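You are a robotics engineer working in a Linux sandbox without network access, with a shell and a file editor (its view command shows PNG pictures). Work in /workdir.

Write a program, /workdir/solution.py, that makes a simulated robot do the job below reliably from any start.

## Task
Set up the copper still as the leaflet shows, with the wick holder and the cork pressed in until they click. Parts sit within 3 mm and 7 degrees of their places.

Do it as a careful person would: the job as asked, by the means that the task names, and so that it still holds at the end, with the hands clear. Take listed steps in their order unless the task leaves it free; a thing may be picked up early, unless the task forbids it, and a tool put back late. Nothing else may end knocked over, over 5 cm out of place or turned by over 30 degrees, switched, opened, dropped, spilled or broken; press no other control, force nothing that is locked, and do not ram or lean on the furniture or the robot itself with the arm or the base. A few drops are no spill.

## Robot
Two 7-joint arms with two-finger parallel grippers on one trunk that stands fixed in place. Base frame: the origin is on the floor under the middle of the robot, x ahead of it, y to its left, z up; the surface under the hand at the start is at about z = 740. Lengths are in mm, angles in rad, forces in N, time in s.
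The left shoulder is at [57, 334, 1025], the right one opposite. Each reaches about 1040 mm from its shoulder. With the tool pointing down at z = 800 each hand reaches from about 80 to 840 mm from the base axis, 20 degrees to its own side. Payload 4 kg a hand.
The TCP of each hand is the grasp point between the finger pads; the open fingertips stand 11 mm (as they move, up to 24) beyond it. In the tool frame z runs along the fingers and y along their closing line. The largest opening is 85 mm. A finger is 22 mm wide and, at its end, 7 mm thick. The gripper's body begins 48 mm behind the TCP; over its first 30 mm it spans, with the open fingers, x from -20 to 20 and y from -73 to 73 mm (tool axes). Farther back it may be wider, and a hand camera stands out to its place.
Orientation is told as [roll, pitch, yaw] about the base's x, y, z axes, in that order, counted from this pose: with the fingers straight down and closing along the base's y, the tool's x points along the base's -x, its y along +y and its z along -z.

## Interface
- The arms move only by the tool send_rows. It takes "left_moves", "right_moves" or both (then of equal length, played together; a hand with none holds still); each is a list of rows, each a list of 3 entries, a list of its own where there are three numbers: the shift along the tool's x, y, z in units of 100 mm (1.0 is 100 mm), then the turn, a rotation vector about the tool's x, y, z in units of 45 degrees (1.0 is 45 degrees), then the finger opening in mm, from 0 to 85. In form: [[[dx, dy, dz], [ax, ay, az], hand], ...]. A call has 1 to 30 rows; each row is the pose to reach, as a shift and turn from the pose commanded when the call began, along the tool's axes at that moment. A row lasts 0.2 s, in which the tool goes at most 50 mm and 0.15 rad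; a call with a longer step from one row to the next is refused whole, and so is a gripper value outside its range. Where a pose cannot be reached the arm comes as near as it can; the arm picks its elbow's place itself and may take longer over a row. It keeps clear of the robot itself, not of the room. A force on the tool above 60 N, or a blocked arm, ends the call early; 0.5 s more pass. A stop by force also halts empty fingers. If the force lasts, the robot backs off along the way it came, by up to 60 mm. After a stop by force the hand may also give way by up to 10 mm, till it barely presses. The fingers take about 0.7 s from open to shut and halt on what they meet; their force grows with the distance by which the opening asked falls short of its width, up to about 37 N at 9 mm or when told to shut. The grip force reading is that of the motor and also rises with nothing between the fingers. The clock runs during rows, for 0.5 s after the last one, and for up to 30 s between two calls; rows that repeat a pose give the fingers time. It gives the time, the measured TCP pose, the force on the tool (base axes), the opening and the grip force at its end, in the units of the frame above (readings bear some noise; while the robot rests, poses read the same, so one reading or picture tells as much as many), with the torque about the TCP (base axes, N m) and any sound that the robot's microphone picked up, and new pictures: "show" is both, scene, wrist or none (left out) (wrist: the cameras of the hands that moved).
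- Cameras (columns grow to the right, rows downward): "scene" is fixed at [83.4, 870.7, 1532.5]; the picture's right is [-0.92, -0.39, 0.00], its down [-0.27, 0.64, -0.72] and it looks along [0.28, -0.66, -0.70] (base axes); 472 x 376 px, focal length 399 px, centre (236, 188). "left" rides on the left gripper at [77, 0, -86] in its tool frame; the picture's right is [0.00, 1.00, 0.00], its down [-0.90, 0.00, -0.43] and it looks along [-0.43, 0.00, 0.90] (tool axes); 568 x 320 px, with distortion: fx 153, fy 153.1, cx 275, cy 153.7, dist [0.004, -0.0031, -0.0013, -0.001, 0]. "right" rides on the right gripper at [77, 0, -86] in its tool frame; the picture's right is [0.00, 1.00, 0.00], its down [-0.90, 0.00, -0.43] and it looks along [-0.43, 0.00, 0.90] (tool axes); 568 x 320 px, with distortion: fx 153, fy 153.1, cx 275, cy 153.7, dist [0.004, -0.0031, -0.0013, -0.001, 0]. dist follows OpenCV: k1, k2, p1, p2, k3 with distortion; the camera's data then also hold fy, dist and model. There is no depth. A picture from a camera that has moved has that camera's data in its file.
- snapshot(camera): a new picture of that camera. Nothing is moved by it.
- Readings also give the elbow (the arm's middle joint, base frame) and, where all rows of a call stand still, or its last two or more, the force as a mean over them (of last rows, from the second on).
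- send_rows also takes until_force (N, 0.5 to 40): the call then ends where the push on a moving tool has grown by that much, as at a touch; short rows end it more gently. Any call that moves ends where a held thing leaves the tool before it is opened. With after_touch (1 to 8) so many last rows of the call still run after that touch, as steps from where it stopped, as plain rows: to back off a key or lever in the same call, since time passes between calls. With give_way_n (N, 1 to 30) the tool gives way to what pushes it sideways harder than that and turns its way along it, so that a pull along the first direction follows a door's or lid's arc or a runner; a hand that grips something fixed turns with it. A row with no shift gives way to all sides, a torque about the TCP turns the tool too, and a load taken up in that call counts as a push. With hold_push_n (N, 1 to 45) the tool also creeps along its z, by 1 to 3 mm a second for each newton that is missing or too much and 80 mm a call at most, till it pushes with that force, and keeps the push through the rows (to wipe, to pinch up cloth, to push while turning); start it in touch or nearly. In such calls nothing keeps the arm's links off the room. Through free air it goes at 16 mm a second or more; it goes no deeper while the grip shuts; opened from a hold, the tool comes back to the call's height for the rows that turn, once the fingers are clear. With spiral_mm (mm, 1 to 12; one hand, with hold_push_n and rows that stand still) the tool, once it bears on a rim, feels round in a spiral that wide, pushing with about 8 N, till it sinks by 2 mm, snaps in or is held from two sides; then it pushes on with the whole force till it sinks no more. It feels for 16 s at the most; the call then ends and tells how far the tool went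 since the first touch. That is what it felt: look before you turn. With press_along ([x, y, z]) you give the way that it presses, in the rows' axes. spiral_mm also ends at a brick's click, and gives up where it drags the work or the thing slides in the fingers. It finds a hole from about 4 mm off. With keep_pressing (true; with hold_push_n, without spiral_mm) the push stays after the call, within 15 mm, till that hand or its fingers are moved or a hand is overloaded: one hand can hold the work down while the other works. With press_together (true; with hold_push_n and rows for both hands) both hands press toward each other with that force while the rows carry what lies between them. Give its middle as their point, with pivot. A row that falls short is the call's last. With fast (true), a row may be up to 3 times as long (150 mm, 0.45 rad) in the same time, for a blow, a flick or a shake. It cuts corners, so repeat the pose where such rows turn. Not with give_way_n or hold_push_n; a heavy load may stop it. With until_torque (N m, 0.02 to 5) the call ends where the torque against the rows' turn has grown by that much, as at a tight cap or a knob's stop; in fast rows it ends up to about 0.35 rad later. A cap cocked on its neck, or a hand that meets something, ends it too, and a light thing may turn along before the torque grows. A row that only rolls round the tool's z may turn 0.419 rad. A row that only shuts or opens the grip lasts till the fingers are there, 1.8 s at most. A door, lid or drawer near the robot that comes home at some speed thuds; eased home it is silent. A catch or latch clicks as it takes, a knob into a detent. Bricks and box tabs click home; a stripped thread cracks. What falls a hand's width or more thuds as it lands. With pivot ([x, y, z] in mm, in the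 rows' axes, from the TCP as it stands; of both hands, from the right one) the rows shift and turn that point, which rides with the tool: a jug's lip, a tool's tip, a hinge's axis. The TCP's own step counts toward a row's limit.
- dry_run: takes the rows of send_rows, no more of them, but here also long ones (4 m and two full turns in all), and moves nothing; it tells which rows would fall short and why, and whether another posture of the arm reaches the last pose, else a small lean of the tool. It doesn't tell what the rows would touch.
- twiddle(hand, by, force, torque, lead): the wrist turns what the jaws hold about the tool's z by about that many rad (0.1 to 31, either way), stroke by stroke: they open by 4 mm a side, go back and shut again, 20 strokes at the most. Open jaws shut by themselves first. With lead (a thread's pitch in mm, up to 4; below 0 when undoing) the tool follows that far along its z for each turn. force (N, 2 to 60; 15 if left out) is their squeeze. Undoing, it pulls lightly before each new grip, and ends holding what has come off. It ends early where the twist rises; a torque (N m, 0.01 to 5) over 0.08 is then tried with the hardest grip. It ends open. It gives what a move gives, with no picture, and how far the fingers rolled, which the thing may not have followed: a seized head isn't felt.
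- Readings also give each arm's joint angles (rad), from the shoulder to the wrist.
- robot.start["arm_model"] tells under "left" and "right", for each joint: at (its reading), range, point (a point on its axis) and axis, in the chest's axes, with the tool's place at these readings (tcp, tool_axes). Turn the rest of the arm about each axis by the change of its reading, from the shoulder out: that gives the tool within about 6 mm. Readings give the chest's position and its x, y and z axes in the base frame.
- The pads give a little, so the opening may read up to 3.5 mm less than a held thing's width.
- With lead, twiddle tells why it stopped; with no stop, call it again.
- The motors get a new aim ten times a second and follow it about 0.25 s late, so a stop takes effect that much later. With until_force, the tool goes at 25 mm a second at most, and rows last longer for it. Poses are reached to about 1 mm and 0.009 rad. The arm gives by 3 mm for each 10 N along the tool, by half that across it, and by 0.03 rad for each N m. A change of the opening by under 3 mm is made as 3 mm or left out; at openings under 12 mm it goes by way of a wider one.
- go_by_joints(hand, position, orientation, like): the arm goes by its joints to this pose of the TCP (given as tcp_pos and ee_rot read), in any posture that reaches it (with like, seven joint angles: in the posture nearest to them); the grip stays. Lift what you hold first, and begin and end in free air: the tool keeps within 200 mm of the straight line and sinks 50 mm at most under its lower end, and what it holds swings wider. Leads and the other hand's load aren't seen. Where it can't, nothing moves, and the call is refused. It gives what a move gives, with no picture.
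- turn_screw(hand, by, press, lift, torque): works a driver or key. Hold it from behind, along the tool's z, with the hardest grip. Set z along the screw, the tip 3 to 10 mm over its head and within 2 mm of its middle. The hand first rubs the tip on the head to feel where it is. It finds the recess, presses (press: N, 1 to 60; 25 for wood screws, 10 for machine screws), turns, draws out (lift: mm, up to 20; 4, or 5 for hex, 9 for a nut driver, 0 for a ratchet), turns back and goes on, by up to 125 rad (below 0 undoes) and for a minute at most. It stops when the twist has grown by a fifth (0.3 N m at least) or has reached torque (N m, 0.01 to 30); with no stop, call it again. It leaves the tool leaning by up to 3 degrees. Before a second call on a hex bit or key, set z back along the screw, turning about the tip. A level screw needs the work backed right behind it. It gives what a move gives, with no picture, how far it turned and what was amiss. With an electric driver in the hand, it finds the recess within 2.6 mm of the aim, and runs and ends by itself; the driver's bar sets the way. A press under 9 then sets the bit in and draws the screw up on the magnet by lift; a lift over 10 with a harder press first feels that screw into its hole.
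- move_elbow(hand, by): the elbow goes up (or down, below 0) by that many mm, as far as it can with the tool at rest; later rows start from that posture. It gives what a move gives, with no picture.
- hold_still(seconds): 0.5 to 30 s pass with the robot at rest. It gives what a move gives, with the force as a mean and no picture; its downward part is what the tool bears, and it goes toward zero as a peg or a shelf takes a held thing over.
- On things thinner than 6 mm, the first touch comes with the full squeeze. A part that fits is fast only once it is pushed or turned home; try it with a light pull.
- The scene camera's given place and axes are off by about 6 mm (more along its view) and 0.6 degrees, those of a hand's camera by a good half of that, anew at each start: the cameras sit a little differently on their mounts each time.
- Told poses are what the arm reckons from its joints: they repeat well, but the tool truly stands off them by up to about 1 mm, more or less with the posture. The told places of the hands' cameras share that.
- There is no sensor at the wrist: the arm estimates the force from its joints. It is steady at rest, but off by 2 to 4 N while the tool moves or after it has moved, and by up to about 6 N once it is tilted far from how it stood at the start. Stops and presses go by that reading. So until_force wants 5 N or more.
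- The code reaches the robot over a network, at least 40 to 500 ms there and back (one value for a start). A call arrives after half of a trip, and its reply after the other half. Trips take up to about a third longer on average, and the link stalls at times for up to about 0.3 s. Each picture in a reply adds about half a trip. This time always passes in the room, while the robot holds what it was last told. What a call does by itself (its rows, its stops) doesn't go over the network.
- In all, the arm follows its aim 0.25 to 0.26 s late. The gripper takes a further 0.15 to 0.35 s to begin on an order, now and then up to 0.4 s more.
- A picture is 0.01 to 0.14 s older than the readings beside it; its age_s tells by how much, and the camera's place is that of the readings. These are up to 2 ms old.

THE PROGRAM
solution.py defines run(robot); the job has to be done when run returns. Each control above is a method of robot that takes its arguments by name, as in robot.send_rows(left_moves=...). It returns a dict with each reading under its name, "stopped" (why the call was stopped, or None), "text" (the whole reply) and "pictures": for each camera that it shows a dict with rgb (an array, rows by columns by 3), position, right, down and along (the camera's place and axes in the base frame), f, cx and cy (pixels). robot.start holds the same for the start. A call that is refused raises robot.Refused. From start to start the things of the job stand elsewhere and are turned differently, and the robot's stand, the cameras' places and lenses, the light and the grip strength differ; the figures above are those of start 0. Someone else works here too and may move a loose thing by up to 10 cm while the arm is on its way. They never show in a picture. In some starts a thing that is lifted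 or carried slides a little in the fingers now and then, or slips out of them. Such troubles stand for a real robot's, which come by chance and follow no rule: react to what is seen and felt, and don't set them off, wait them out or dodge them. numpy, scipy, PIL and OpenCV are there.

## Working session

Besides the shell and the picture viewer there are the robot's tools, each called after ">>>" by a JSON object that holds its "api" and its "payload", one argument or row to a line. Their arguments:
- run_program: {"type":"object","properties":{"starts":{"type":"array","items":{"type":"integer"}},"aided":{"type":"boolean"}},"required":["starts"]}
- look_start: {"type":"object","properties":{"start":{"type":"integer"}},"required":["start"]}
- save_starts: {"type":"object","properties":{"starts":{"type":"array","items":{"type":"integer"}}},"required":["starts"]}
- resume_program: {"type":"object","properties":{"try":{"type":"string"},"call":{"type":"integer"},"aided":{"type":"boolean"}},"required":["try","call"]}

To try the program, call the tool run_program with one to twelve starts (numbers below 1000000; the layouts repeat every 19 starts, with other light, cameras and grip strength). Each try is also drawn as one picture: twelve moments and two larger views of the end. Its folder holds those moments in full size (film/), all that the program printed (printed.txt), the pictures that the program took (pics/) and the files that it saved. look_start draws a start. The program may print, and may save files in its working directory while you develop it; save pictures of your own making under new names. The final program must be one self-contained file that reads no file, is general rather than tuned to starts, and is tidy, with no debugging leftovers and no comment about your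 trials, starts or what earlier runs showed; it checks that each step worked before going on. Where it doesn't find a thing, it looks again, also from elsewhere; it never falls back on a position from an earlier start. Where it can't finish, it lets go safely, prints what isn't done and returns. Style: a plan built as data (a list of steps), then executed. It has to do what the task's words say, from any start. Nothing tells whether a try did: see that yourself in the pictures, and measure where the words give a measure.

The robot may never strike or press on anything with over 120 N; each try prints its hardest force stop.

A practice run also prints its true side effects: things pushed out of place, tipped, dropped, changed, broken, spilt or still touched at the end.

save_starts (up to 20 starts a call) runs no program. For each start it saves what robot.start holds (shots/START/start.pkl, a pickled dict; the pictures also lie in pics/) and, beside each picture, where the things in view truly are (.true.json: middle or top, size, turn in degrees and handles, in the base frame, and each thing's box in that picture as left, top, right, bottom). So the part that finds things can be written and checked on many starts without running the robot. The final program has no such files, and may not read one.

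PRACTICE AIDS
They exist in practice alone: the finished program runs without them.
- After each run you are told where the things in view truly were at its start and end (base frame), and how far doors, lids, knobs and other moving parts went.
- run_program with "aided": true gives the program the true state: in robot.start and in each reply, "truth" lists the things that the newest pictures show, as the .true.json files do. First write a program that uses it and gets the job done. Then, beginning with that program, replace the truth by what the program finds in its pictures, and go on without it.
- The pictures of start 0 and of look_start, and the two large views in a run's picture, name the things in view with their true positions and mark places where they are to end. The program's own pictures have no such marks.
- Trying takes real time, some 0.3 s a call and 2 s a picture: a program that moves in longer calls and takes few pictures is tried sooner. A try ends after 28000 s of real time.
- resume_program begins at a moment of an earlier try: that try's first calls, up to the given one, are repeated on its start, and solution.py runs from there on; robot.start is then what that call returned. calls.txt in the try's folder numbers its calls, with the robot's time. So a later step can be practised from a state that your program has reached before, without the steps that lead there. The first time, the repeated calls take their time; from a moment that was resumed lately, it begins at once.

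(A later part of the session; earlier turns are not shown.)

```bash
cd /workdir && wc -l src/* && cat src/00_head.py src/10_shape.py src/20_models.py
```

```text
    82 src/00_head.py
   154 src/10_shape.py
    87 src/20_models.py
    34 src/25_gripper.py
   181 src/30_camera.py
   251 src/40_find.py
    91 src/45_kit.py
    95 src/50_room.py
   381 src/60_hand.py
   112 src/65_search.py
   178 src/70_survey.py
   221 src/75_grasp.py
    35 src/80_plan.py
   335 src/85_build.py
  2237 total
"""Sets up the copper still as its leaflet shows.

Lengths are in mm and angles in rad.  A pose is a 4 x 4 matrix.  The file goes
from shapes, over seeing and moving, to the plan (PLAN) and its execution (run).
"""
import contextlib
import itertools
from dataclasses import dataclass, field, replace
from functools import cached_property, lru_cache, partial
from operator import itemgetter

import cv2
import numpy as np
from scipy.spatial import cKDTree
from scipy.spatial.transform import Rotation

TABLE = 740.0
UP = np.array([0.0, 0.0, 1.0])
first = itemgetter(0)


# ---------------------------------------------------------------- poses

def unit(v):
    v = np.asarray(v, float)
    return v / np.maximum(np.linalg.norm(v, axis=-1, keepdims=True), 1e-12)


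def wrap(angle, period=2 * np.pi):
    return (angle + period / 2) % period - period / 2


def turn(vector):
    return cv2.Rodrigues(np.asarray(vector, float))[0]


def turn_vector(rotation):
    return Rotation.from_matrix(rotation).as_rotvec()


def pose(position=(0, 0, 0), rotation=None, yaw=0.0):
    result = np.eye(4)
    result[:3, :3] = turn(UP * yaw) if rotation is None else rotation
    result[:3, 3] = position
    return result


def inverse(p):
    return pose(-p[:3, :3].T @ p[:3, 3], p[:3, :3].T)


def carry(p, points):
    return np.asarray(points, float) @ p[:3, :3].T + p[:3, 3]


def shifted(p, by):
    return pose(p[:3, 3] + by, p[:3, :3])


def yaw_of(p):
    return np.arctan2(p[1, 0], p[0, 0])


def heading_of(tool):
    """The yaw of a tool, as tool_axes takes it."""
    return np.arctan2(-tool[0, 1], tool[1, 1])


def tilt_of(p):
    return np.arccos(np.clip(p[2, 2], -1, 1))


def across(axis):
    """Two unit vectors at right angles to the axis and to each other."""
    one = unit(np.cross([0, 1, 0] if abs(axis[1]) < 0.9 else [1, 0, 0], axis))
    return one, np.cross(axis, one)


def tool_axes(yaw, lean=0.0):
    """The tool's axes; with a lean above 0 the fingers point along the yaw."""
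    return turn(UP * yaw) @ turn([0, -lean, 0]) @ np.diag([-1.0, 1.0, -1.0])


# ---------------------------------------------------------------- shapes

GREEN, WOOD, COPPER, BRASS, IRON, STEEL, WHITE, BLUE, PURPLE, HOLE = range(10)
SHINY = (COPPER, BRASS, STEEL)


def mirrors_table(rays, normals, up):
    """Where a shiny face with these normals shows the table rather than its own colour."""
    return (rays - 2 * (rays * normals).sum(-1, keepdims=True) * normals) @ up < -0.05


@dataclass
class Lathe:
    """A turned surface: rows (radius, height, material of the face that follows),
    outward along the underside, up the outside and inward over the top."""
    rows: list
    origin: tuple = (0, 0, 0)
    axis: tuple = (0, 0, 1)
    exact: bool = True      # False: only a stand-in for the true surface, with no edges to fit


@dataclass
class Block:
    low: tuple
    high: tuple
    material: int


def rod(start, end, radius, material):
    along = np.subtract(end, start)
    length = np.linalg.norm(along)
    return Lathe([(radius, 0, material), (radius, length, material)], np.array(start, float), along / length)


def skin(low, high, step):
    """Points on the faces of a box, a step apart at most."""
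    ticks = [np.linspace(a, b, int((b - a) / step) + 2) for a, b in zip(low, high)]
    grid = np.stack(np.meshgrid(*ticks), -1).reshape(-1, 3)
    return grid[((grid == low) | (grid == high)).any(1)]


class Shape:
    """Turned surfaces and blocks in a frame of their own."""

    def __init__(self, *pieces):
        self.lathes = [p for p in pieces if isinstance(p, Lathe)]
        self.blocks = [p for p in pieces if isinstance(p, Block)]
        faces = []
        for lathe in self.lathes:
            axis = unit(lathe.axis)
            for (r0, z0, material), (r1, z1, _) in zip(lathe.rows, lathe.rows[1:]):
                faces.append([*(lathe.origin + axis * z0), *axis, r0, r1 - r0, (z1 - z0) or 2e-3, material])
        faces = np.array(faces).reshape(-1, 10)
        self.base, self.axis = faces[:, :3], faces[:, 3:6]
        self.radius, self.widening, self.rise = faces[:, 6:9].T
        self.materials = np.r_[faces[:, 9], [b.material for b in self.blocks], -1].astype(int)
        self.points = self._surface(3.0)
        self.middle = (self.points.min(0) + self.points.max(0)) / 2
        self.reach = np.linalg.norm(self.points - self.middle, axis=1).max()

    def _surface(self, step):
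        clouds = []
        for base, axis, r, dr, dz in zip(self.base, self.axis, self.radius, self.widening, self.rise):
            e1, e2 = across(axis)
            for s in np.linspace(0, 1, int(np.hypot(dr, dz) / step) + 2):
                a = np.linspace(0, 2 * np.pi, int(6.3 * (r + s * dr) / step) + 1, endpoint=False)[:, None]
                clouds.append(base + axis * s * dz + (r + s * dr) * (np.cos(a) * e1 + np.sin(a) * e2))
        for block in self.blocks:
            clouds.append(skin(block.low, block.high, max(step, np.linalg.norm(np.subtract(block.high, block.low)) / 55)))
        cloud = np.vstack(clouds)
        return cloud[np.unique(np.round(cloud / (0.7 * step)), axis=0, return_index=True)[1]]

    def cast(self, eye, rays):
        """Distance to and number of the face that each unit ray meets first (inf and -1 for none)."""
        offset = eye - self.base
        oz, dz = (offset * self.axis).sum(1), rays @ self.axis.T
        slope = self.widening / self.rise
        r0 = self.radius + slope * oz
        a = 1 - dz ** 2 * (1 + slope ** 2)
        b = rays @ offset.T - dz * (oz + slope * r0)
        c = (offset ** 2).sum(1) - oz ** 2 - r0 ** 2
        with np.errstate(all="ignore"):
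            root = np.sqrt(b * b - a * c)
            hits = np.full(a.shape, np.inf)
            for t in ((-b - root) / a, (-b + root) / a):
                s = (oz + t * dz) / self.rise
                hits = np.where((s >= 0) & (s <= 1) & (t > 0) & (t < hits), t, hits)
            columns = [hits]
            for block in self.blocks:
                t0, t1 = (block.low - eye) / rays, (block.high - eye) / rays
                enter, leave = np.minimum(t0, t1).max(1), np.maximum(t0, t1).min(1)
                columns.append(np.where((enter <= leave) & (enter > 0), enter, np.inf)[:, None])
        hits = np.hstack(columns)
        distance = hits.min(1)
        return distance, np.where(np.isfinite(distance), hits.argmin(1), -1)

    def normals(self, points, faces):
        """The outward normals at points on turned faces."""
        faces = np.clip(faces, 0, len(self.base) - 1)
        offsets, axes = points - self.base[faces], self.axis[faces]
        outward = unit(offsets - axes * (offsets * axes).sum(1, keepdims=True))
        return unit(outward * self.rise[faces, None] - axes * self.widening[faces, None])

    def outline(self, eye, up, step):
        """Points on the creases and the contour that face the eye, the lines' ways there,
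        and how plainly they show (up to 1)."""
        points, ways, plain = [], [], []

        def line(start, end, how_plain=1.0):
            count = max(1, int(np.linalg.norm(end - start) / step))
            points.append(start + np.outer((np.arange(count) + 0.5) / count, end - start))
            ways.append(np.tile(unit(end - start), (count, 1)))
            plain.append(np.full(count, how_plain))

        for lathe in (lathe for lathe in self.lathes if lathe.exact):
            axis = unit(lathe.axis)
            e1, e2 = across(axis)
            rows = np.array(lathe.rows, float)
            local = np.array([e1, e2, axis]) @ (eye - lathe.origin)
            away, bearing = np.hypot(local[0], local[1]) + 1e-9, np.arctan2(local[1], local[0])
            run = unit(np.diff(rows[:, :2], axis=0))
            limit = run[:, 1] * rows[:-1, 0] + run[:, 0] * (local[2] - rows[:-1, 1])
            for i, (r, z, material) in enumerate(rows):
                if r > 0.5 and 0 < i < len(run):
                    a = np.linspace(0, 2 * np.pi, max(8, int(6.3 * r / step)), endpoint=False)
                    facing = [run[k, 1] * away * np.cos(a - bearing) > limit[k] for k in (i - 1, i)]
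                    crease = run[i - 1] @ run[i] < 0.75 or rows[i - 1, 2] != material
                    shows = (facing[0] | facing[1]) if crease else (facing[0] != facing[1])
                    out = np.outer(np.cos(a[shows]), e1) + np.outer(np.sin(a[shows]), e2)
                    points.append(lathe.origin + axis * z + r * out)
                    ways.append(np.outer(np.cos(a[shows]), e2) - np.outer(np.sin(a[shows]), e1))
                    rays, bright = unit(points[-1] - eye), False
                    for k, seen in zip((i - 1, i), facing):
                        normals = out * run[k, 1] - axis * run[k, 0]
                        dim = mirrors_table(rays, normals, up) if rows[k, 2] in SHINY else normals @ up < 0.2
                        bright = bright | (seen[shows] & ~dim)
                    plain.append(np.where(bright, 1.0, 0.25))
                if i < len(run) and run[i, 1] > 0 and abs(limit[i]) < run[i, 1] * away:
                    for side in (-1, 1):
                        a = bearing + side * np.arccos(limit[i] / (run[i, 1] * away))
                        out = np.cos(a) * e1 + np.sin(a) * e2
                        line(*(lathe.origin + axis * h + out * q for q, h, _ in rows[i:i + 2]),
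                             0.6 if material in SHINY else 1.0)
        for block in self.blocks:
            (x0, y0, _), (x1, y1, top) = block.low, block.high
            corners = np.array([[x0, y0, top], [x1, y0, top], [x1, y1, top], [x0, y1, top]], float)
            for i in range(4):
                line(corners[i - 1], corners[i])
        points, ways, plain = np.vstack(points), np.vstack(ways), np.concatenate(plain)
        distance = np.linalg.norm(points - eye, axis=1)
        shows = self.cast(eye, unit(points - eye))[0] > distance - 1.5
        return points[shows], ways[shows], plain[shows]



# ---------------------------------------------------------------- the kit, as measured

def turned(*rows):
    return Shape(Lathe(list(rows)))


def thirds(radius, x=0.0, z=0.0):
    return [np.array([x + radius * np.cos(a), radius * np.sin(a), z]) for a in np.radians([90, 210, 330])]


def collar(outer, inner, low, high, material, origin=(0, 0, 0), chamfer=0.0):
    bore = [(inner + chamfer, high, material), (inner, high - chamfer, HOLE)] if chamfer else [(inner, high, material)]
    return Lathe([(outer, low, material), (outer, high, material), *bore, (inner, low, HOLE)], origin)


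def drilled(x, radius, z):
    return Lathe([(radius + 1, z + 0.1, WOOD), (radius, z + 0.1, HOLE), (0, z + 0.1, HOLE)], (x, 0, 0))


def joined(*placed):
    """One shape out of pairs of a shape and where its origin lies."""
    return Shape(*[replace(lathe, origin=np.add(lathe.origin, at)) for shape, at in placed for lathe in shape.lathes],
                 *[Block(np.add(block.low, at), np.add(block.high, at), block.material)
                   for shape, at in placed for block in shape.blocks])


BOILER_X, COOLER_X = -62.0, 72.0
BOARD = Shape(
    Block((-134.2, -69.35, 0), (134.2, 69.35, 17.7), WOOD),
    collar(25.7, 23.4, 18, 21.5, BRASS, (BOILER_X, 0, 0)),
    collar(20.8, 18.4, 18, 21.5, BRASS, (COOLER_X, 0, 0)),
    *[collar(9, 5, 18, 32, BRASS, at, 1.5) for at in thirds(52, BOILER_X)],
    *[collar(8.2, 4.6, 18, 26, BRASS, at, 1.5) for at in thirds(38, COOLER_X)])
LEG_RACK = Shape(Block((-66.5, -17, 0), (253.5, 17, 26), WOOD),
                 *[drilled(x, r, 26) for x, r in ((93, 6.6), (140, 6.6), (187, 2.6), (234, 4.8))])
PIPE_RACK = Shape(Block((-89.3, -26, 0), (155, 26, 30.5), WOOD), drilled(127, 4.5, 30.5),
                  Lathe([(10, 30.5, WOOD), (10, 54, WOOD)], (-67, 0, 0), exact=False))
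LEAFLET = Shape(Block((0, -210, -220), (302, 210, 0), STEEL))
LEAFLET_FOOT = Shape(Block((0, -210, -1), (110, 210, 0), STEEL))
LEAFLET_REST = pose((0, 0, 10), turn([0, -1.04, 0]))

LAMP = turned((0, 0, BRASS), (22, 0, BRASS), (22, 13, BRASS), (20.5, 16, BRASS), (10.2, 19, BRASS),
              (10.2, 27, BRASS), (7, 27, HOLE), (7, 18, HOLE), (0, 18, HOLE))
FLASK = turned((0, 0, BLUE), (17, 0, BLUE), (17, 32, BLUE), (15, 36, BLUE), (9, 42, BLUE), (9, 50, BLUE),
               (5.4, 50, HOLE), (5.4, 30, HOLE), (0, 30, HOLE))
WICK = turned((0, 0, BRASS), (5.3, 0, BRASS), (6.3, 1, BRASS), (6.3, 8, BRASS), (9, 8, BRASS), (9, 18, BRASS),
              (3.9, 18, STEEL), (3.9, 25, STEEL), (0, 25, STEEL))
FUNNEL = turned((0, 0, STEEL), (4, 0, STEEL), (4, 12, STEEL), (8, 12, STEEL), (17, 24, STEEL), (17, 33, STEEL),
                (15, 33, STEEL), (15, 26, STEEL), (9, 17, STEEL), (0, 13, STEEL))
LEG = turned((0, 0, IRON), (4.5, 0, IRON), (4.5, 12, IRON), (7.4, 12, IRON), (7.4, 52, IRON), (4.5, 52, IRON),
             (4.5, 62.8, IRON), (3.3, 64, IRON), (0, 64, IRON))
TRIVET = Shape(collar(44.7, 40, 0, 11.7, IRON), *[collar(9.5, 5.4, 0, 11.7, IRON, at) for at in thirds(52)])
TRIPOD = Shape(
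    Lathe([(20.2, 81, IRON), (28.2, 81, IRON), (28.2, 92, IRON), (20.2, 92, IRON), (20.2, 81, IRON)]),
    *[rod(a, b, 3.8, IRON) for foot, knee, hip in zip(thirds(38), thirds(38, z=20), thirds(27, z=83))
      for a, b in ((foot, knee), (knee, hip))])
BOILER = turned((0, 0, COPPER), (38, 0, COPPER), (38, 7, COPPER), (43.5, 7, COPPER), (46.6, 15, COPPER),
                (48.5, 23, COPPER), (49, 31, COPPER), (45.2, 39, COPPER), (39.3, 46, COPPER), (29, 53, BRASS),
                (29, 69, BRASS), (27, 69, BRASS), (26.8, 55.2, BRASS), (22.9, 55.2, COPPER), (0, 55, COPPER))
CAN = turned((0, 0, COPPER), (20, 0, COPPER), (20, 8, COPPER), (29.3, 8, COPPER), (29.3, 86, BRASS),
             (29.3, 94, BRASS), (26.9, 94, COPPER), (26.9, 10, COPPER), (0, 10, COPPER))
SIEVE = turned((0, 0, STEEL), (25.3, 0, STEEL), (25.3, 4, STEEL), (6, 4, STEEL), (6, 17, STEEL), (0, 17, STEEL))
COIL = Shape(
    Lathe([(0, 0, BRASS), (3.5, 0, BRASS), (3.5, 22.5, BRASS), (10.5, 22.5, BRASS), (10.5, 25.5, BRASS), (0, 25.5, BRASS)]),
    Lathe([(0, 29, COPPER), (20.5, 32, COPPER), (20.5, 89, COPPER), (8, 92, COPPER)], exact=False),
    Lathe([(8.9, 92, BRASS), (8.9, 126, BRASS), (6, 126, HOLE), (6, 116, HOLE), (0, 116, HOLE)]))
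COLUMN = turned((19.6, 0, BRASS), (25.5, 0, BRASS), (25.5, 10, BRASS), (29, 10, COPPER), (29, 56, COPPER),
                (27, 56, COPPER), (27, 18, COPPER), (19.6, 18, HOLE), (19.6, 0, HOLE))
LID = turned((9.4, 0, BRASS), (25.5, 0, BRASS), (25.5, 6, BRASS), (29.5, 6, BRASS), (29.5, 8.5, BRASS),
             (13.8, 8.5, BRASS), (13.8, 19.5, BRASS), (9.4, 19.5, HOLE), (9.4, 0, HOLE))
BASKET = turned((0, 0, STEEL), (23.5, 0, HOLE), (22.8, 25, PURPLE), (5.8, 25, HOLE), (5.8, 46, STEEL), (0, 46, STEEL))
DOME = turned((0, 40, COPPER), (23.2, 12, COPPER), (23.2, 0, BRASS), (25.5, 0, BRASS), (25.5, 10, BRASS), (29, 10, COPPER), (33.1, 18, COPPER),
              (35, 24, COPPER), (32.3, 30, COPPER), (28, 36, COPPER), (10.4, 46.9, BRASS), (10.4, 60, BRASS),
              (6.6, 60, HOLE), (6.6, 48, HOLE), (0, 48, HOLE))
PIPE_RUN = [(-58, 0, 41.5), (-7.3, 0, 48.8), (57.5, 0, 43.4), (67, 0, 35.2), (67, 0, 18)]
PIPE_HEAD = Shape(
    Lathe([(0, 22, BRASS), (5.5, 22, BRASS), (5.5, 32, BRASS), (10.2, 32, BRASS), (10.2, 58, BRASS),
           (6.3, 58, HOLE), (6.3, 49, HOLE), (0, 49, HOLE)], (-67, 0, 0)))
PIPE = Shape(
    *PIPE_HEAD.lathes,
    *[rod(a, b, 5, COPPER) for a, b in zip(PIPE_RUN, PIPE_RUN[1:])],
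    Lathe([(0, 0, BRASS), (4.2, 0, BRASS), (4.2, 9, BRASS), (8.5, 9, BRASS), (8.5, 18, BRASS), (0, 18, BRASS)], (67, 0, 0)))
CORK = turned((0, 0, WOOD), (5.2, 0, WOOD), (6.2, 1, WOOD), (6.2, 9, WOOD), (9.4, 9, WOOD), (9.4, 22, WOOD),
              (3.8, 22, WOOD), (2.5, 20.5, HOLE), (0, 20.5, HOLE))
THERMOMETER = turned((0, 0, STEEL), (2, 0, STEEL), (2, 22, STEEL), (14.7, 22, STEEL), (14.7, 32, WHITE), (0, 32, WHITE))
```

```bash
cd /workdir && cat src/25_gripper.py src/30_camera.py src/40_find.py
```

```text
# ---------------------------------------------------------------- the gripper

CAMERA_AT = np.array([77.0, 0.0, -86.0])
PAD = 11.0      # half the width of a finger


def fingertip(gap):
    """How far the fingertips stand beyond the TCP at this opening."""
    return np.sqrt(57.15 ** 2 - (gap / 2 - 4.9) ** 2) - 32


def finger_boxes(gap):
    """Boxes (low and high corner, in the tool's frame) round the fingers and their links."""
    g, t = gap / 2, fingertip(gap)
    one = np.array([[(-PAD, g, t - 20), (PAD, g + 7.5, t)],
                    [(-PAD, g, t - 38), (PAD, g + 13, t - 20)],
                    [(-19.5, g + 1, t - 46), (19.5, g + 24, t - 36)],
                    [(-19.5, max(g - 12, 0), t - 58), (19.5, g + 32, t - 46)],
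                    [(-19.5, 0, -95), (19.5, max(g + 32, 62), t - 58)]])
    other = one * [1, -1, 1]
    other[:, :, 1] = other[:, ::-1, 1]
    return np.vstack([one, other])


HAND_BOXES = np.array([[(-38, -43, -150), (38, 43, -64)],       # the gripper's body
                       [(-54, -20, -128), (-38, 20, -78)],      # its plug
                       [(38, -22, -128), (102, 22, -76)],       # its camera
                       [(-46, -48, -190), (90, 48, -140)]])     # the wrist's flange


def corners(boxes):
    return boxes[:, list(itertools.product((0, 1), repeat=3)), [0, 1, 2]]


# ---------------------------------------------------------------- pictures

GAMMA = 2.2


@dataclass
class Mount:
    """What has to be added to the told place and axes of a hand camera (in its own axes)."""
    fix: np.ndarray = field(default_factory=lambda: np.eye(4))


class Shot:
    """A picture of a hand camera, freed of distortion, with what maps between it and the room."""

    def __init__(self, picture, tool, gap, mount, holding=False):
        self.tool, self.mount = tool, mount
        axes = np.array([picture["right"], picture["down"], picture["along"]], float).T
        self.told = pose(picture["position"], Rotation.from_matrix(axes).as_matrix())
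        self.lens = np.array([[picture["f"], 0, picture["cx"] - 0.5],      # whole numbers are the pixels' middles here
                              [0, picture.get("fy", picture["f"]), picture["cy"] - 0.5], [0, 0, 1]], float)
        self.size = picture["rgb"].shape[1::-1]
        maps = cv2.initUndistortRectifyMap(self.lens, np.array(picture.get("dist", np.zeros(5)), float), None,
                                           self.lens, self.size, cv2.CV_32FC2)[0]
        self.rgb = sample(np.ascontiguousarray(picture["rgb"]), maps, cv2.INTER_CUBIC)
        boxes = np.vstack([finger_boxes(gap), HAND_BOXES[:1]])
        if holding:      # as little as may be is left out next to what is held
            boxes[:5, 0, 1], boxes[5:10, 1, 1] = boxes[:5, 0, 1].clip(gap / 2), boxes[5:10, 1, 1].clip(None, -gap / 2)
            boxes[10, 1, 0] = 24
        self.blind = ((maps < 2) | (maps > np.subtract(self.size, 3))).any(2)
        self.blind |= self.cover(carry(tool, corners(boxes)), 0 if holding else 2)

    @cached_property
    def materials(self):
        return materials_in(self)

    @cached_property
    def light(self):
        """The picture in amounts of light, in which a blurred edge lies where the sharp one does."""
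        return cv2.GaussianBlur((self.rgb.astype(np.float32) / 255) ** GAMMA, (0, 0), 0.6)

    @cached_property
    def grain(self):
        """How plain an edge there is at each pixel, as a vector at twice the angle of its normal."""
        gx, gy = [cv2.Sobel(self.light, cv2.CV_32F, *order, scale=1 / 8) for order in ((1, 0), (0, 1))]
        xx, yy, xy = (gx * gx).sum(2), (gy * gy).sum(2), (gx * gy).sum(2)
        usual = 0.5 * (xx + yy) + 0.7 * cv2.GaussianBlur(xx + yy, (0, 0), 1.5) + faint(self.light) ** 2 / 4
        return np.dstack([xx - yy, 2 * xy]) / usual[..., None] * ~self.blind[..., None]

    @property
    def camera(self):
        return self.told @ self.mount.fix

    @property
    def eye(self):
        return self.camera[:3, 3]

    @property
    def matrix(self):
        return self.lens @ inverse(self.camera)[:3]

    def project(self, points):
        """Pixels of points in the room; points that are not in front land far outside."""
        matrix = self.matrix
        flat = points @ matrix[:, :3].T + matrix[:, 3]
        return flat[..., :2] / np.maximum(flat[..., 2:], 1e-2)

    def rays(self, pixels):
        return unit((pixels @ np.eye(2, 3) + UP) @ (self.camera[:3, :3] @ np.linalg.inv(self.lens)).T)

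    def sees(self, pixels):
        u, v = np.moveaxis(np.round(pixels).astype(int), -1, 0)
        inside = (u >= 0) & (u < self.size[0]) & (v >= 0) & (v < self.size[1])
        return inside & ~self.blind[np.where(inside, v, 0), np.where(inside, u, 0)]

    def cover(self, clouds, margin):
        """The pixels that the convex hulls of these clouds of points take up."""
        mask = np.zeros(self.size[::-1], np.uint8)
        for cloud in clouds:
            cloud = cloud[carry(inverse(self.camera), cloud)[:, 2] > 8]
            if len(cloud):
                cv2.fillConvexPoly(mask, cv2.convexHull(np.round(self.project(cloud)).astype(np.int32)), 1)
        return cv2.dilate(mask, np.ones((2 * margin + 1,) * 2, np.uint8)) > 0


def faint(light):
    """The step in light that makes a faint edge at these colours."""
    grey = np.maximum(light.mean(-1), 0.004)
    return GAMMA * grey * (0.1 + 0.024 * grey ** (-1 / GAMMA))


def disc(radius):
    return cv2.getStructuringElement(cv2.MORPH_ELLIPSE, (2 * int(radius + 0.5) + 1,) * 2)


def sample(image, pixels, how=cv2.INTER_LINEAR):
    return cv2.remap(image, pixels.astype(np.float32), None, how, borderMode=cv2.BORDER_REPLICATE)


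# ---------------------------------------------------------------- fitting shapes to edges

NARROW = (3, 2, 1.5, 1, 1)      # how far from the outline edges are sought, round by round (pixels)
WIDE = (7, 5, 4, *NARROW)


def hidden(points, eye, things):
    """Which points lie behind one of these things."""
    distances, rays = np.linalg.norm(points - eye, axis=1), unit(points - eye)
    behind = np.zeros(len(points), bool)
    for thing in things:
        close = np.linalg.norm(np.cross(rays, thing.middle - eye), axis=1) < thing.shape.reach
        if close.any():
            met = thing.shape.cast(carry(inverse(thing.pose), eye), rays[close] @ thing.pose[:3, :3])[0]
            behind[close] |= met < distances[close] - 1.5
    return behind


def edges_near(shot, shape, place, spread, hiders=()):
    """For the shape's outline in one picture: its points in the room, their normals in the picture,
    how far along these the likeliest edge lies (pixels), how strong it is, and how plain it should be."""
    eye = carry(inverse(place), shot.eye)
    step = 2.0 * np.linalg.norm(eye - shape.middle) / shot.lens[0, 0]
    points, ways, plain = shape.outline(eye, place[2, :3], max(step, shape.reach / 60))
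    points, ways = carry(place, points), ways @ place[:3, :3].T
    keep = shot.sees(shot.project(points)) & (points[:, 2] > TABLE + 0.5)
    keep &= ~hidden(points, shot.eye, hiders)
    points, ways, plain = points[keep], ways[keep], plain[keep]
    pixels = shot.project(points)
    if not len(points):
        return points, pixels, plain, plain, plain
    normals = unit(shot.project(points + 0.1 * ways) - pixels)[:, ::-1] * [1, -1]
    offsets = np.arange(-2.5 * spread - 1, 2.5 * spread + 1.01, 0.25)
    colours = sample(shot.light, pixels[:, None] + offsets[:, None] * normals[:, None], cv2.INTER_CUBIC)
    slope = np.linalg.norm(colours[:, 4:] - colours[:, :-4], axis=2)
    before, here, after = slope[:, :-2], slope[:, 1:-1], slope[:, 2:]
    peak = (here >= before) & (here > after)
    found = offsets[3:-3] + 0.125 * (after - before) / np.maximum(2 * here - before - after, 1e-3)
    strength = here ** 2 / (here ** 2 + faint(colours[:, 3:-3]) ** 2)
    liking = peak * strength * np.exp(-0.5 * (found / spread) ** 2)
    best = np.arange(len(points)), liking.argmax(1)
    return points, normals, np.where(peak[best], found[best], 0), (peak * strength)[best], plain


def moved(place, motion, centre):
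    """The pose after a shift motion[:3] and a turn motion[3:] about the centre."""
    rotation = turn(motion[3:])
    return pose(centre + rotation @ (place[:3, 3] - centre) + motion[:3], rotation @ place[:3, :3])


def pixel_rates(shot, points, normals, centre):
    """How fast each point moves along its normal with the six parts of a motion about the centre."""
    here = shot.project(points)
    rates = np.stack([((shot.project(points + 0.01 * e) - here) * normals).sum(1) * 100 for e in np.eye(3)], 1)
    return np.hstack([rates, np.cross(points - centre, rates)])


def fit(shape, place, shots, slack, hiders=(), spreads=NARROW, frame=None, mount=None):
    """Moves a shape till its outline lies on the pictures' edges; returns its pose and the share of
    the outline that does.  slack: how far it is likely to be off along and about the axes of the frame
    (the room's if left out).  With a mount, the camera's seat on the hand is corrected as well."""
    axes, centre = (np.eye(3), carry(place, shape.middle)) if frame is None else (frame[:3, :3], frame[:3, 3])
    slack = np.r_[slack, [8, 8, 8, 0.01, 0.01, 0.01] if mount else np.zeros(6)]
    to_room = np.kron(np.eye(2), axes)
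    state, support = np.zeros(12), 0.0
    for spread in spreads:
        now = moved(place, to_room @ (state * slack)[:6], centre)
        normal, pull, found, count = np.eye(12), -state, 0.0, 1e-9
        for shot in shots:
            points, normals, misses, trust, plain = edges_near(shot, shape, now, spread, hiders)
            rates = np.hstack([pixel_rates(shot, points, normals, centre) @ to_room,
                               -pixel_rates(shot, points, normals, shot.eye) @ np.kron(np.eye(2), shot.camera[:3, :3])])
            rates *= slack
            weights = (trust * plain) ** 2 / (1 + (misses / (0.7 * spread)) ** 2)
            normal, pull = normal + rates.T @ (rates * weights[:, None]), pull + rates.T @ (weights * misses)
            found, count = found + (trust * np.exp(-0.5 * misses ** 2)) @ plain ** 2, count + plain @ plain
        change = np.linalg.solve(normal, pull)
        state, support = state + change, found / count
        if mount:
            mount.fix = mount.fix @ pose((change * slack)[6:9], turn((change * slack)[9:]))
    return moved(place, to_room @ (state * slack)[:6], centre), support


# ---------------------------------------------------------------- finding things by their colours

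# Per material: mean and spread of brightness, redness and blueness (logarithmic, against the table's green).
TINTS = [(GREEN, (-0.15, 0.00, 0.00), (0.55, 0.06, 0.06)),
         (WOOD, (0.42, 0.54, -0.08), (0.30, 0.06, 0.06)),
         (WOOD, (0.70, 0.51, -0.17), (0.22, 0.07, 0.05)),
         (COPPER, (0.15, 0.93, -0.35), (0.55, 0.15, 0.13)),
         (COPPER, (-0.75, 1.60, -0.25), (0.50, 0.45, 0.25)),
         (BRASS, (0.25, 0.54, -0.65), (0.55, 0.12, 0.28)),
         (IRON, (-0.75, 0.27, 0.18), (0.40, 0.09, 0.08)),
         (STEEL, (0.62, 0.31, 0.21), (0.35, 0.06, 0.06)),
         (WHITE, (1.38, 0.33, 0.26), (0.27, 0.06, 0.06)),
         (BLUE, (-0.40, -0.06, 1.10), (0.50, 0.16, 0.32)),
         (PURPLE, (0.05, 0.45, 0.73), (0.35, 0.08, 0.17)),
         (HOLE, (-1.50, 0.45, -0.25), (0.45, 0.50, 0.60))]


def materials_in(shot):
    """For each pixel, how much it looks like each material (0 to 255)."""
    logs = np.log(shot.rgb.astype(np.float32) + 6)
    red, green, blue = np.moveaxis(logs, -1, 0)
    table = (green - red > 0.12) & (green - blue > 0.08) & ~shot.blind
    logs -= np.median(logs[table if table.sum() > 200 else ~shot.blind], axis=0)
    tint = logs @ np.array([[1 / 3, 1, 0], [1 / 3, -1, -1], [1 / 3, 0, 1]], np.float32)
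    tint[shot.rgb.min(2) > 243] = (1.15, 0.33, 0.25)      # glare
    likeness = np.zeros((*green.shape, HOLE + 1), np.float32)
    for material, mean, spread in TINTS:
        away = (tint - np.float32(mean)) / np.float32(spread)
        likeness[..., material] += (1 + np.einsum("ijk,ijk->ij", away, away) / 4) ** -3
    likeness /= likeness.sum(2, keepdims=True) + 0.01
    likeness[..., COPPER] += 0.5 * likeness[..., HOLE]
    likeness[..., STEEL] += 0.5 * likeness[..., WHITE]
    return (255 * likeness).astype(np.uint8)


@lru_cache(maxsize=None)
def top_view(shape, rest):
    """Points on what shows of a resting shape from above and on the table round it,
    with their materials and their shares in the whole."""
    rest = np.reshape(rest, (4, 4))
    cloud = carry(rest, shape.points)
    low, high = cloud.min(0)[:2], cloud.max(0)[:2]
    step = max(1.0, (high - low).max() / 150)
    rim = int(np.ceil(max(6.0, shape.reach / 12) / step))
    ticks = [np.arange(a - step * (rim + 1), b + step * (rim + 2), step) for a, b in zip(low, high)]
    grid = np.stack(np.meshgrid(*ticks, [0.0], indexing="ij"), -1).reshape(-1, 3)
    eye = np.array([*(low + high) / 2, 2e4])
    rays = unit(grid - eye)
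    distance, faces = shape.cast(carry(inverse(rest), eye), rays @ rest[:3, :3])
    material = shape.materials[faces]
    solid = (material >= 0).reshape(len(ticks[0]), -1).astype(np.uint8)
    gaps = cv2.distanceTransform(1 - solid, cv2.DIST_L2, 3).ravel()
    grid[material >= 0] = (eye + rays * np.where(material >= 0, distance, 0)[:, None])[material >= 0]
    material[(gaps > rim / 3) & (gaps <= rim)] = GREEN
    chosen, shares = [], []
    for m in np.unique(material[material >= 0]):
        every = np.flatnonzero(material == m)
        some = np.random.default_rng(0).permutation(every)[:90]
        chosen += list(some)
        shares += [(1 if m == GREEN else len(every) / solid.sum()) / len(some)] * len(some)
    return grid[chosen], material[chosen], np.array(shares)


def slide(shape, place, shots, span, hiders=()):
    """Shifts a shape over the table, by the span at most, to where the pictures' colours suit it best:
    its own within its outline, others round it.  Returns how well they do (up to 1) and the pose."""
    ticks = np.linspace(-span, span, 11 if span else 1)
    shifts = np.stack(np.meshgrid(ticks, ticks, [0.0]), -1).reshape(-1, 1, 3)
    sums, weights = np.zeros((2, len(shifts))), np.full((2, len(shifts)), 8.0)
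    for shot in shots:
        flat = shot.project(carry(place, shape.points[::5]))
        low, high = np.clip([flat.min(0), flat.max(0)], -100, 700)
        step = max(np.sqrt(np.prod(high - low + 1)) / 19, 1)
        rim = 1.4 * step + 3
        grid = np.stack(np.meshgrid(*[np.arange(a - rim, b + rim + 1, step) for a, b in zip(low, high)]), -1)
        rays = shot.rays(grid.reshape(-1, 2))
        distance, faces = shape.cast(carry(inverse(place), shot.eye), rays @ place[:3, :3])
        solid, material = faces >= 0, shape.materials[faces]
        gaps = step * cv2.distanceTransform((~solid).reshape(grid.shape[:2]).astype(np.uint8), cv2.DIST_L2, 3).ravel()
        points = shot.eye + rays * np.where(solid, distance, np.linalg.norm(carry(place, shape.middle) - shot.eye))[:, None]
        clear = ~hidden(np.where(solid[:, None], points, shot.eye + 2000 * rays), shot.eye, hiders)
        clear &= (material != STEEL) | ~mirrors_table(
            rays @ place[:3, :3], shape.normals(carry(inverse(place), points), faces), place[2, :3])
        own = np.setdiff1d(material, (-1, HOLE))
        for k, chosen in enumerate((clear & solid, clear & (gaps > 2.2) & (gaps < rim))):
            pixels = shot.project(points[chosen] + shifts)
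            seen = shot.sees(pixels)
            u, v = np.moveaxis(np.round(pixels).astype(int) * seen[..., None], -1, 0)
            shown = shot.materials[v, u] / np.float32(255)
            if k:
                suits = 0.6 * shown[..., GREEN] + 0.4 * (1 - shown[..., own].max(2, initial=0))
            else:
                suits = 0.4 * (1 - shown[..., GREEN]) + 0.6 * shown[:, np.arange(chosen.sum()), material[chosen]]
            sums[k], weights[k] = sums[k] + (suits * seen).sum(1), weights[k] + seen.sum(1)
    scores = (sums / weights).sum(0) - 1
    return scores.max(), shifted(place, shifts[scores.argmax(), 0])


def agreement(shot, shape, places):
    """How well a picture's edges and colours agree with a held shape at each of these places,
    of which the first is the expected one."""
    flat = shot.project(np.vstack([carry(place, shape.points[::9]) for place in places[::3]]))
    low, high = np.clip([flat.min(0) - 2, flat.max(0) + 2], 0, shot.size)
    step = max(np.sqrt(np.prod(high - low + 1)) / 45, 1)
    grid = np.stack(np.meshgrid(*[np.arange(a, b, step) for a, b in zip(low, high)]), -1).reshape(-1, 2)
    grid = grid[shot.sees(grid)]
    rays, shown, sums = shot.rays(grid), shot.materials[tuple(np.round(grid).astype(int).T[::-1])] / 255, []
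    for place in places:
        eye = carry(inverse(place), shot.eye)
        step = max(1.5 * np.linalg.norm(eye - shape.middle) / shot.lens[0, 0], shape.reach / 40)
        points, ways, plain = shape.outline(eye, place[2, :3], step)
        pixels = shot.project(carry(place, points))
        u, v = unit(shot.project(carry(place, points + 0.1 * ways)) - pixels).T
        edges = (sample(shot.grain, pixels[None])[0] * np.c_[v * v - u * u, -2 * u * v]).sum(1)
        weights = shot.sees(pixels) * np.maximum(plain, 0.5) * (0.1 + np.abs(u))
        faces = shape.cast(eye, rays @ place[:3, :3])[1]
        solid = faces >= 0
        colours = shown[solid, shape.materials[faces[solid]]] - 2 * shown[solid, GREEN]
        sums.append(((edges - 0.1) @ weights, (colours - 0.15).sum(), weights.sum() + 3, solid.sum() + 10))
    sums = np.array(sums)
    return (sums[:, :2] / sums[0, 2:]).sum(1)


def slip_of(shot, shape, place, pivot, pull):
    """The pose of a held shape if a picture shows that it has slid between the pads, along an earlier
    pull or straight down, or has swung about the pivot; else None."""
    centre, axis = carry(place, pivot), shot.tool[:3, 1]
    lever = np.linalg.norm(shape.points - pivot, axis=1).max()
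    ways = [unit(way - axis * (axis @ way)) for way in np.linspace(pull, -UP, 1 + int(3 * abs(1 + pull[2]) ** 0.5))]
    tried = [(0.0, shifted(place, way * by)) for way in ways for by in (0, -1, 1, -2, 2, 3)]
    tried += [(0.05, shifted(place, way * by)) for way in ways for by in range(4, 15)]
    tried += [(0.18, moved(place, np.r_[0, 0, 0, axis * sign * by], centre)) for sign in (-1, 1)
              for by in np.arange(4.5 / min(lever, 40), 0.5 + lever / 150, min(0.06, 2 / lever))]
    doubts, places = zip(*tried)
    scores = agreement(shot, shape, places) - doubts
    best = scores.argmax()
    note("slip", round(scores[np.array(doubts) > 0].max() - scores[np.array(doubts) == 0].max(), 2), (inverse(place) @ places[best])[:3, 3], np.degrees(turn_vector(places[best][:3, :3] @ place[:3, :3].T) @ axis).round()) if doubts[best] else 0  # DEV
    return places[best] if doubts[best] else None


def best_views(shots, cloud, count):
    """The few pictures that show a cloud of points best: whole, from near and steeply."""
    def worth(shot):
        way = shot.eye - cloud.mean(0)
        return shot.sees(shot.project(cloud[::7])).mean() ** 3 * way[2] ** 2 / np.linalg.norm(way) ** 3
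    return sorted(shots, key=worth)[::-1][:count]


class Evidence:
    """Which material the pictures show at each cell of a stretch of the table, level by level.
    Steep and near views count most; what known things cover in a picture doesn't count."""

    def __init__(self, shots, low, high, cell, height, known=(), table=None):
        self.low, self.cell, self.rise = np.array(low, float), cell, 2.4 * cell
        self.counts = np.ceil((np.subtract(high, low)) / cell).astype(int)
        views = []
        for shot in shots:
            rays = shot.rays(np.stack(np.meshgrid(*map(np.arange, shot.size)), -1))
            steep, above = np.maximum(-rays[..., 2], 0.01), shot.eye[2] - TABLE
            weight = steep ** 8 * (300 / above) ** 2
            weight[shot.blind | shot.cover([thing.body.points for thing in known], 1)] = 0
            materials = shot.materials
            if table is not None:      # the walls tell nothing
                lands = shot.eye[:2] + rays[..., :2] * (above / steep)[..., None]
                materials = materials * ((lands > table.min(0) + (-200, 9)) & (lands < table.max(0) - 9)).all(2)[..., None]
            views.append((shot, materials, weight.astype(np.float32)))
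        self.levels = np.stack([self._level(views, TABLE + self.rise * k) for k in range(int(height / self.rise) + 2)])
        self.ground = np.ones(self.counts, bool) if table is None else self.inside(table)      # for a thing's middle
        for thing in known:
            self.rule_out(self.inside(thing.body.points))

    def _level(self, views, z):
        total = np.zeros((*self.counts, HOLE + 1), np.float32)
        weights = np.full(self.counts, 1e-4, np.float32)
        for shot, materials, weight in views:
            span = 2.4 * (shot.eye[2] - z) * np.array([[-1], [1]])
            start, end = np.clip((shot.eye[:2] + span - self.low) / self.cell, 0, self.counts).astype(int)
            if (end > start).all():
                x, y = self.low + start * self.cell
                warp = shot.matrix @ [[0, self.cell, x], [self.cell, 0, y], [0, 0, z], [0, 0, 1]]
                seen, heft = [cv2.warpPerspective(image, warp, tuple(map(int, (end - start)[::-1])),
                                                  flags=cv2.WARP_INVERSE_MAP | cv2.INTER_LINEAR)
                              for image in (materials, weight)]
                window = tuple(map(slice, start, end))
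                total[window] += seen * heft[..., None]
                weights[window] += heft
        shares = np.moveaxis(total / weights[..., None], -1, 0) * (100 / 255)
        shares[1:] -= 0.5 * shares[GREEN]
        return shares.astype(np.int8)

    def table(self):
        """The corners of the rectangle round the largest green patch, or None."""
        mask = cv2.morphologyEx((self.levels[0, GREEN] > 50).astype(np.uint8), cv2.MORPH_OPEN, np.ones((3, 3)))
        _, labels, stats, _ = cv2.connectedComponentsWithStats(mask)
        if len(stats) < 2:
            return None
        cells = np.argwhere(labels == 1 + stats[1:, cv2.CC_STAT_AREA].argmax())
        return self.low + self.cell * cv2.boxPoints(cv2.minAreaRect(cells.astype(np.float32)))

    def inside(self, points):
        """The cells within the convex hull of these points of the room."""
        cells = np.round((points[:, :2] - self.low) / self.cell).astype(np.int32)
        return cv2.fillConvexPoly(np.zeros(self.counts, np.uint8), cv2.convexHull(cells[:, ::-1].copy()), 1) > 0

    def rule_out(self, cells):
        """Nothing more is to be found in these cells."""
        self.levels[:, GREEN, cells] = 80
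        self.levels[:, GREEN + 1:, cells] = -50
        self.ground[cells] = False

    def spots(self, count):
        """The middles of the few largest patches on the table that are not green and not yet explained."""
        other = self.levels[1:6, GREEN + 1:].clip(0).sum(1, dtype=np.int16).max(0) > 55
        mask = cv2.morphologyEx((other & self.ground).astype(np.uint8), cv2.MORPH_OPEN, np.ones((3, 3)))
        _, _, stats, middles = cv2.connectedComponentsWithStats(mask)
        width = np.minimum(stats[1:, cv2.CC_STAT_WIDTH], stats[1:, cv2.CC_STAT_HEIGHT])
        return [np.r_[self.low + self.cell * middles[1 + i, ::-1], TABLE + 15] for i in np.argsort(-width)[:count]]

    def matches(self, shape, rest, period, count):
        """The best few places of a shape that rests so, as (score up to 1, pose).
        period: the turn about the vertical after which it looks the same (0 for any)."""
        points, materials, shares = top_view(shape, tuple(rest.ravel()))
        levels = np.clip(np.round(points[:, 2] / self.rise).astype(int), 0, len(self.levels) - 1)
        main = materials == np.bincount(materials, shares * np.where(materials == HOLE, 0.05, materials != GREEN)).argmax()
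        crowd = [np.sort(np.linalg.norm(points[main] - p, axis=1))[:20].sum() for p in points[main]]
        anchor = np.flatnonzero(main)[np.argmin(crowd)]
        stride = 1 + int(shape.reach / 15 / self.cell)
        seeds = cv2.dilate((self.levels[levels[anchor], materials[anchor]] > 25).astype(np.uint8), np.ones((3, 3)))
        seeded = np.argwhere(seeds[::stride, ::stride]) * stride
        steps = np.array([self.counts[1], 1])
        planes = (levels * (HOLE + 1) + materials) * self.counts.prod()
        turns = max(1, int(period * shape.reach / (1.6 * self.cell * stride)))
        parts = np.float32(np.c_[materials == GREEN, materials != GREEN] * shares[:, None] / 100)
        found = []
        for yaw in np.arange(turns) * period / turns:
            offsets = (points - points[anchor]) @ turn(UP * yaw).T
            middle = np.round(offsets[materials != GREEN, :2].mean(0) / self.cell).astype(int)
            cells = seeded[self.ground.take((seeded + middle) @ steps, mode="clip")]
            picks = (cells @ steps)[:, None] + planes + np.round(offsets[:, :2] / self.cell).astype(int) @ steps
            scores = (self.levels.take(picks, mode="clip") @ parts).clip(0).prod(1)
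            origins = self.low + cells * self.cell - (turn(UP * yaw) @ points[anchor])[:2]
            found.append(np.c_[scores, origins, np.full(len(cells), yaw)][np.argsort(-scores)[:400]])
        found, best = np.vstack(found), []
        while len(found) and len(best) < count:
            score, x, y, yaw = found[found[:, 0].argmax()]
            best.append((score, pose((x, y, TABLE), yaw=yaw) @ rest))
            found = found[(np.hypot(*(found[:, 1:3] - (x, y)).T) > max(12, shape.reach / 3))
                          | (abs(wrap(found[:, 3] - yaw, period or 1)) > 0.7)]
        return best
```

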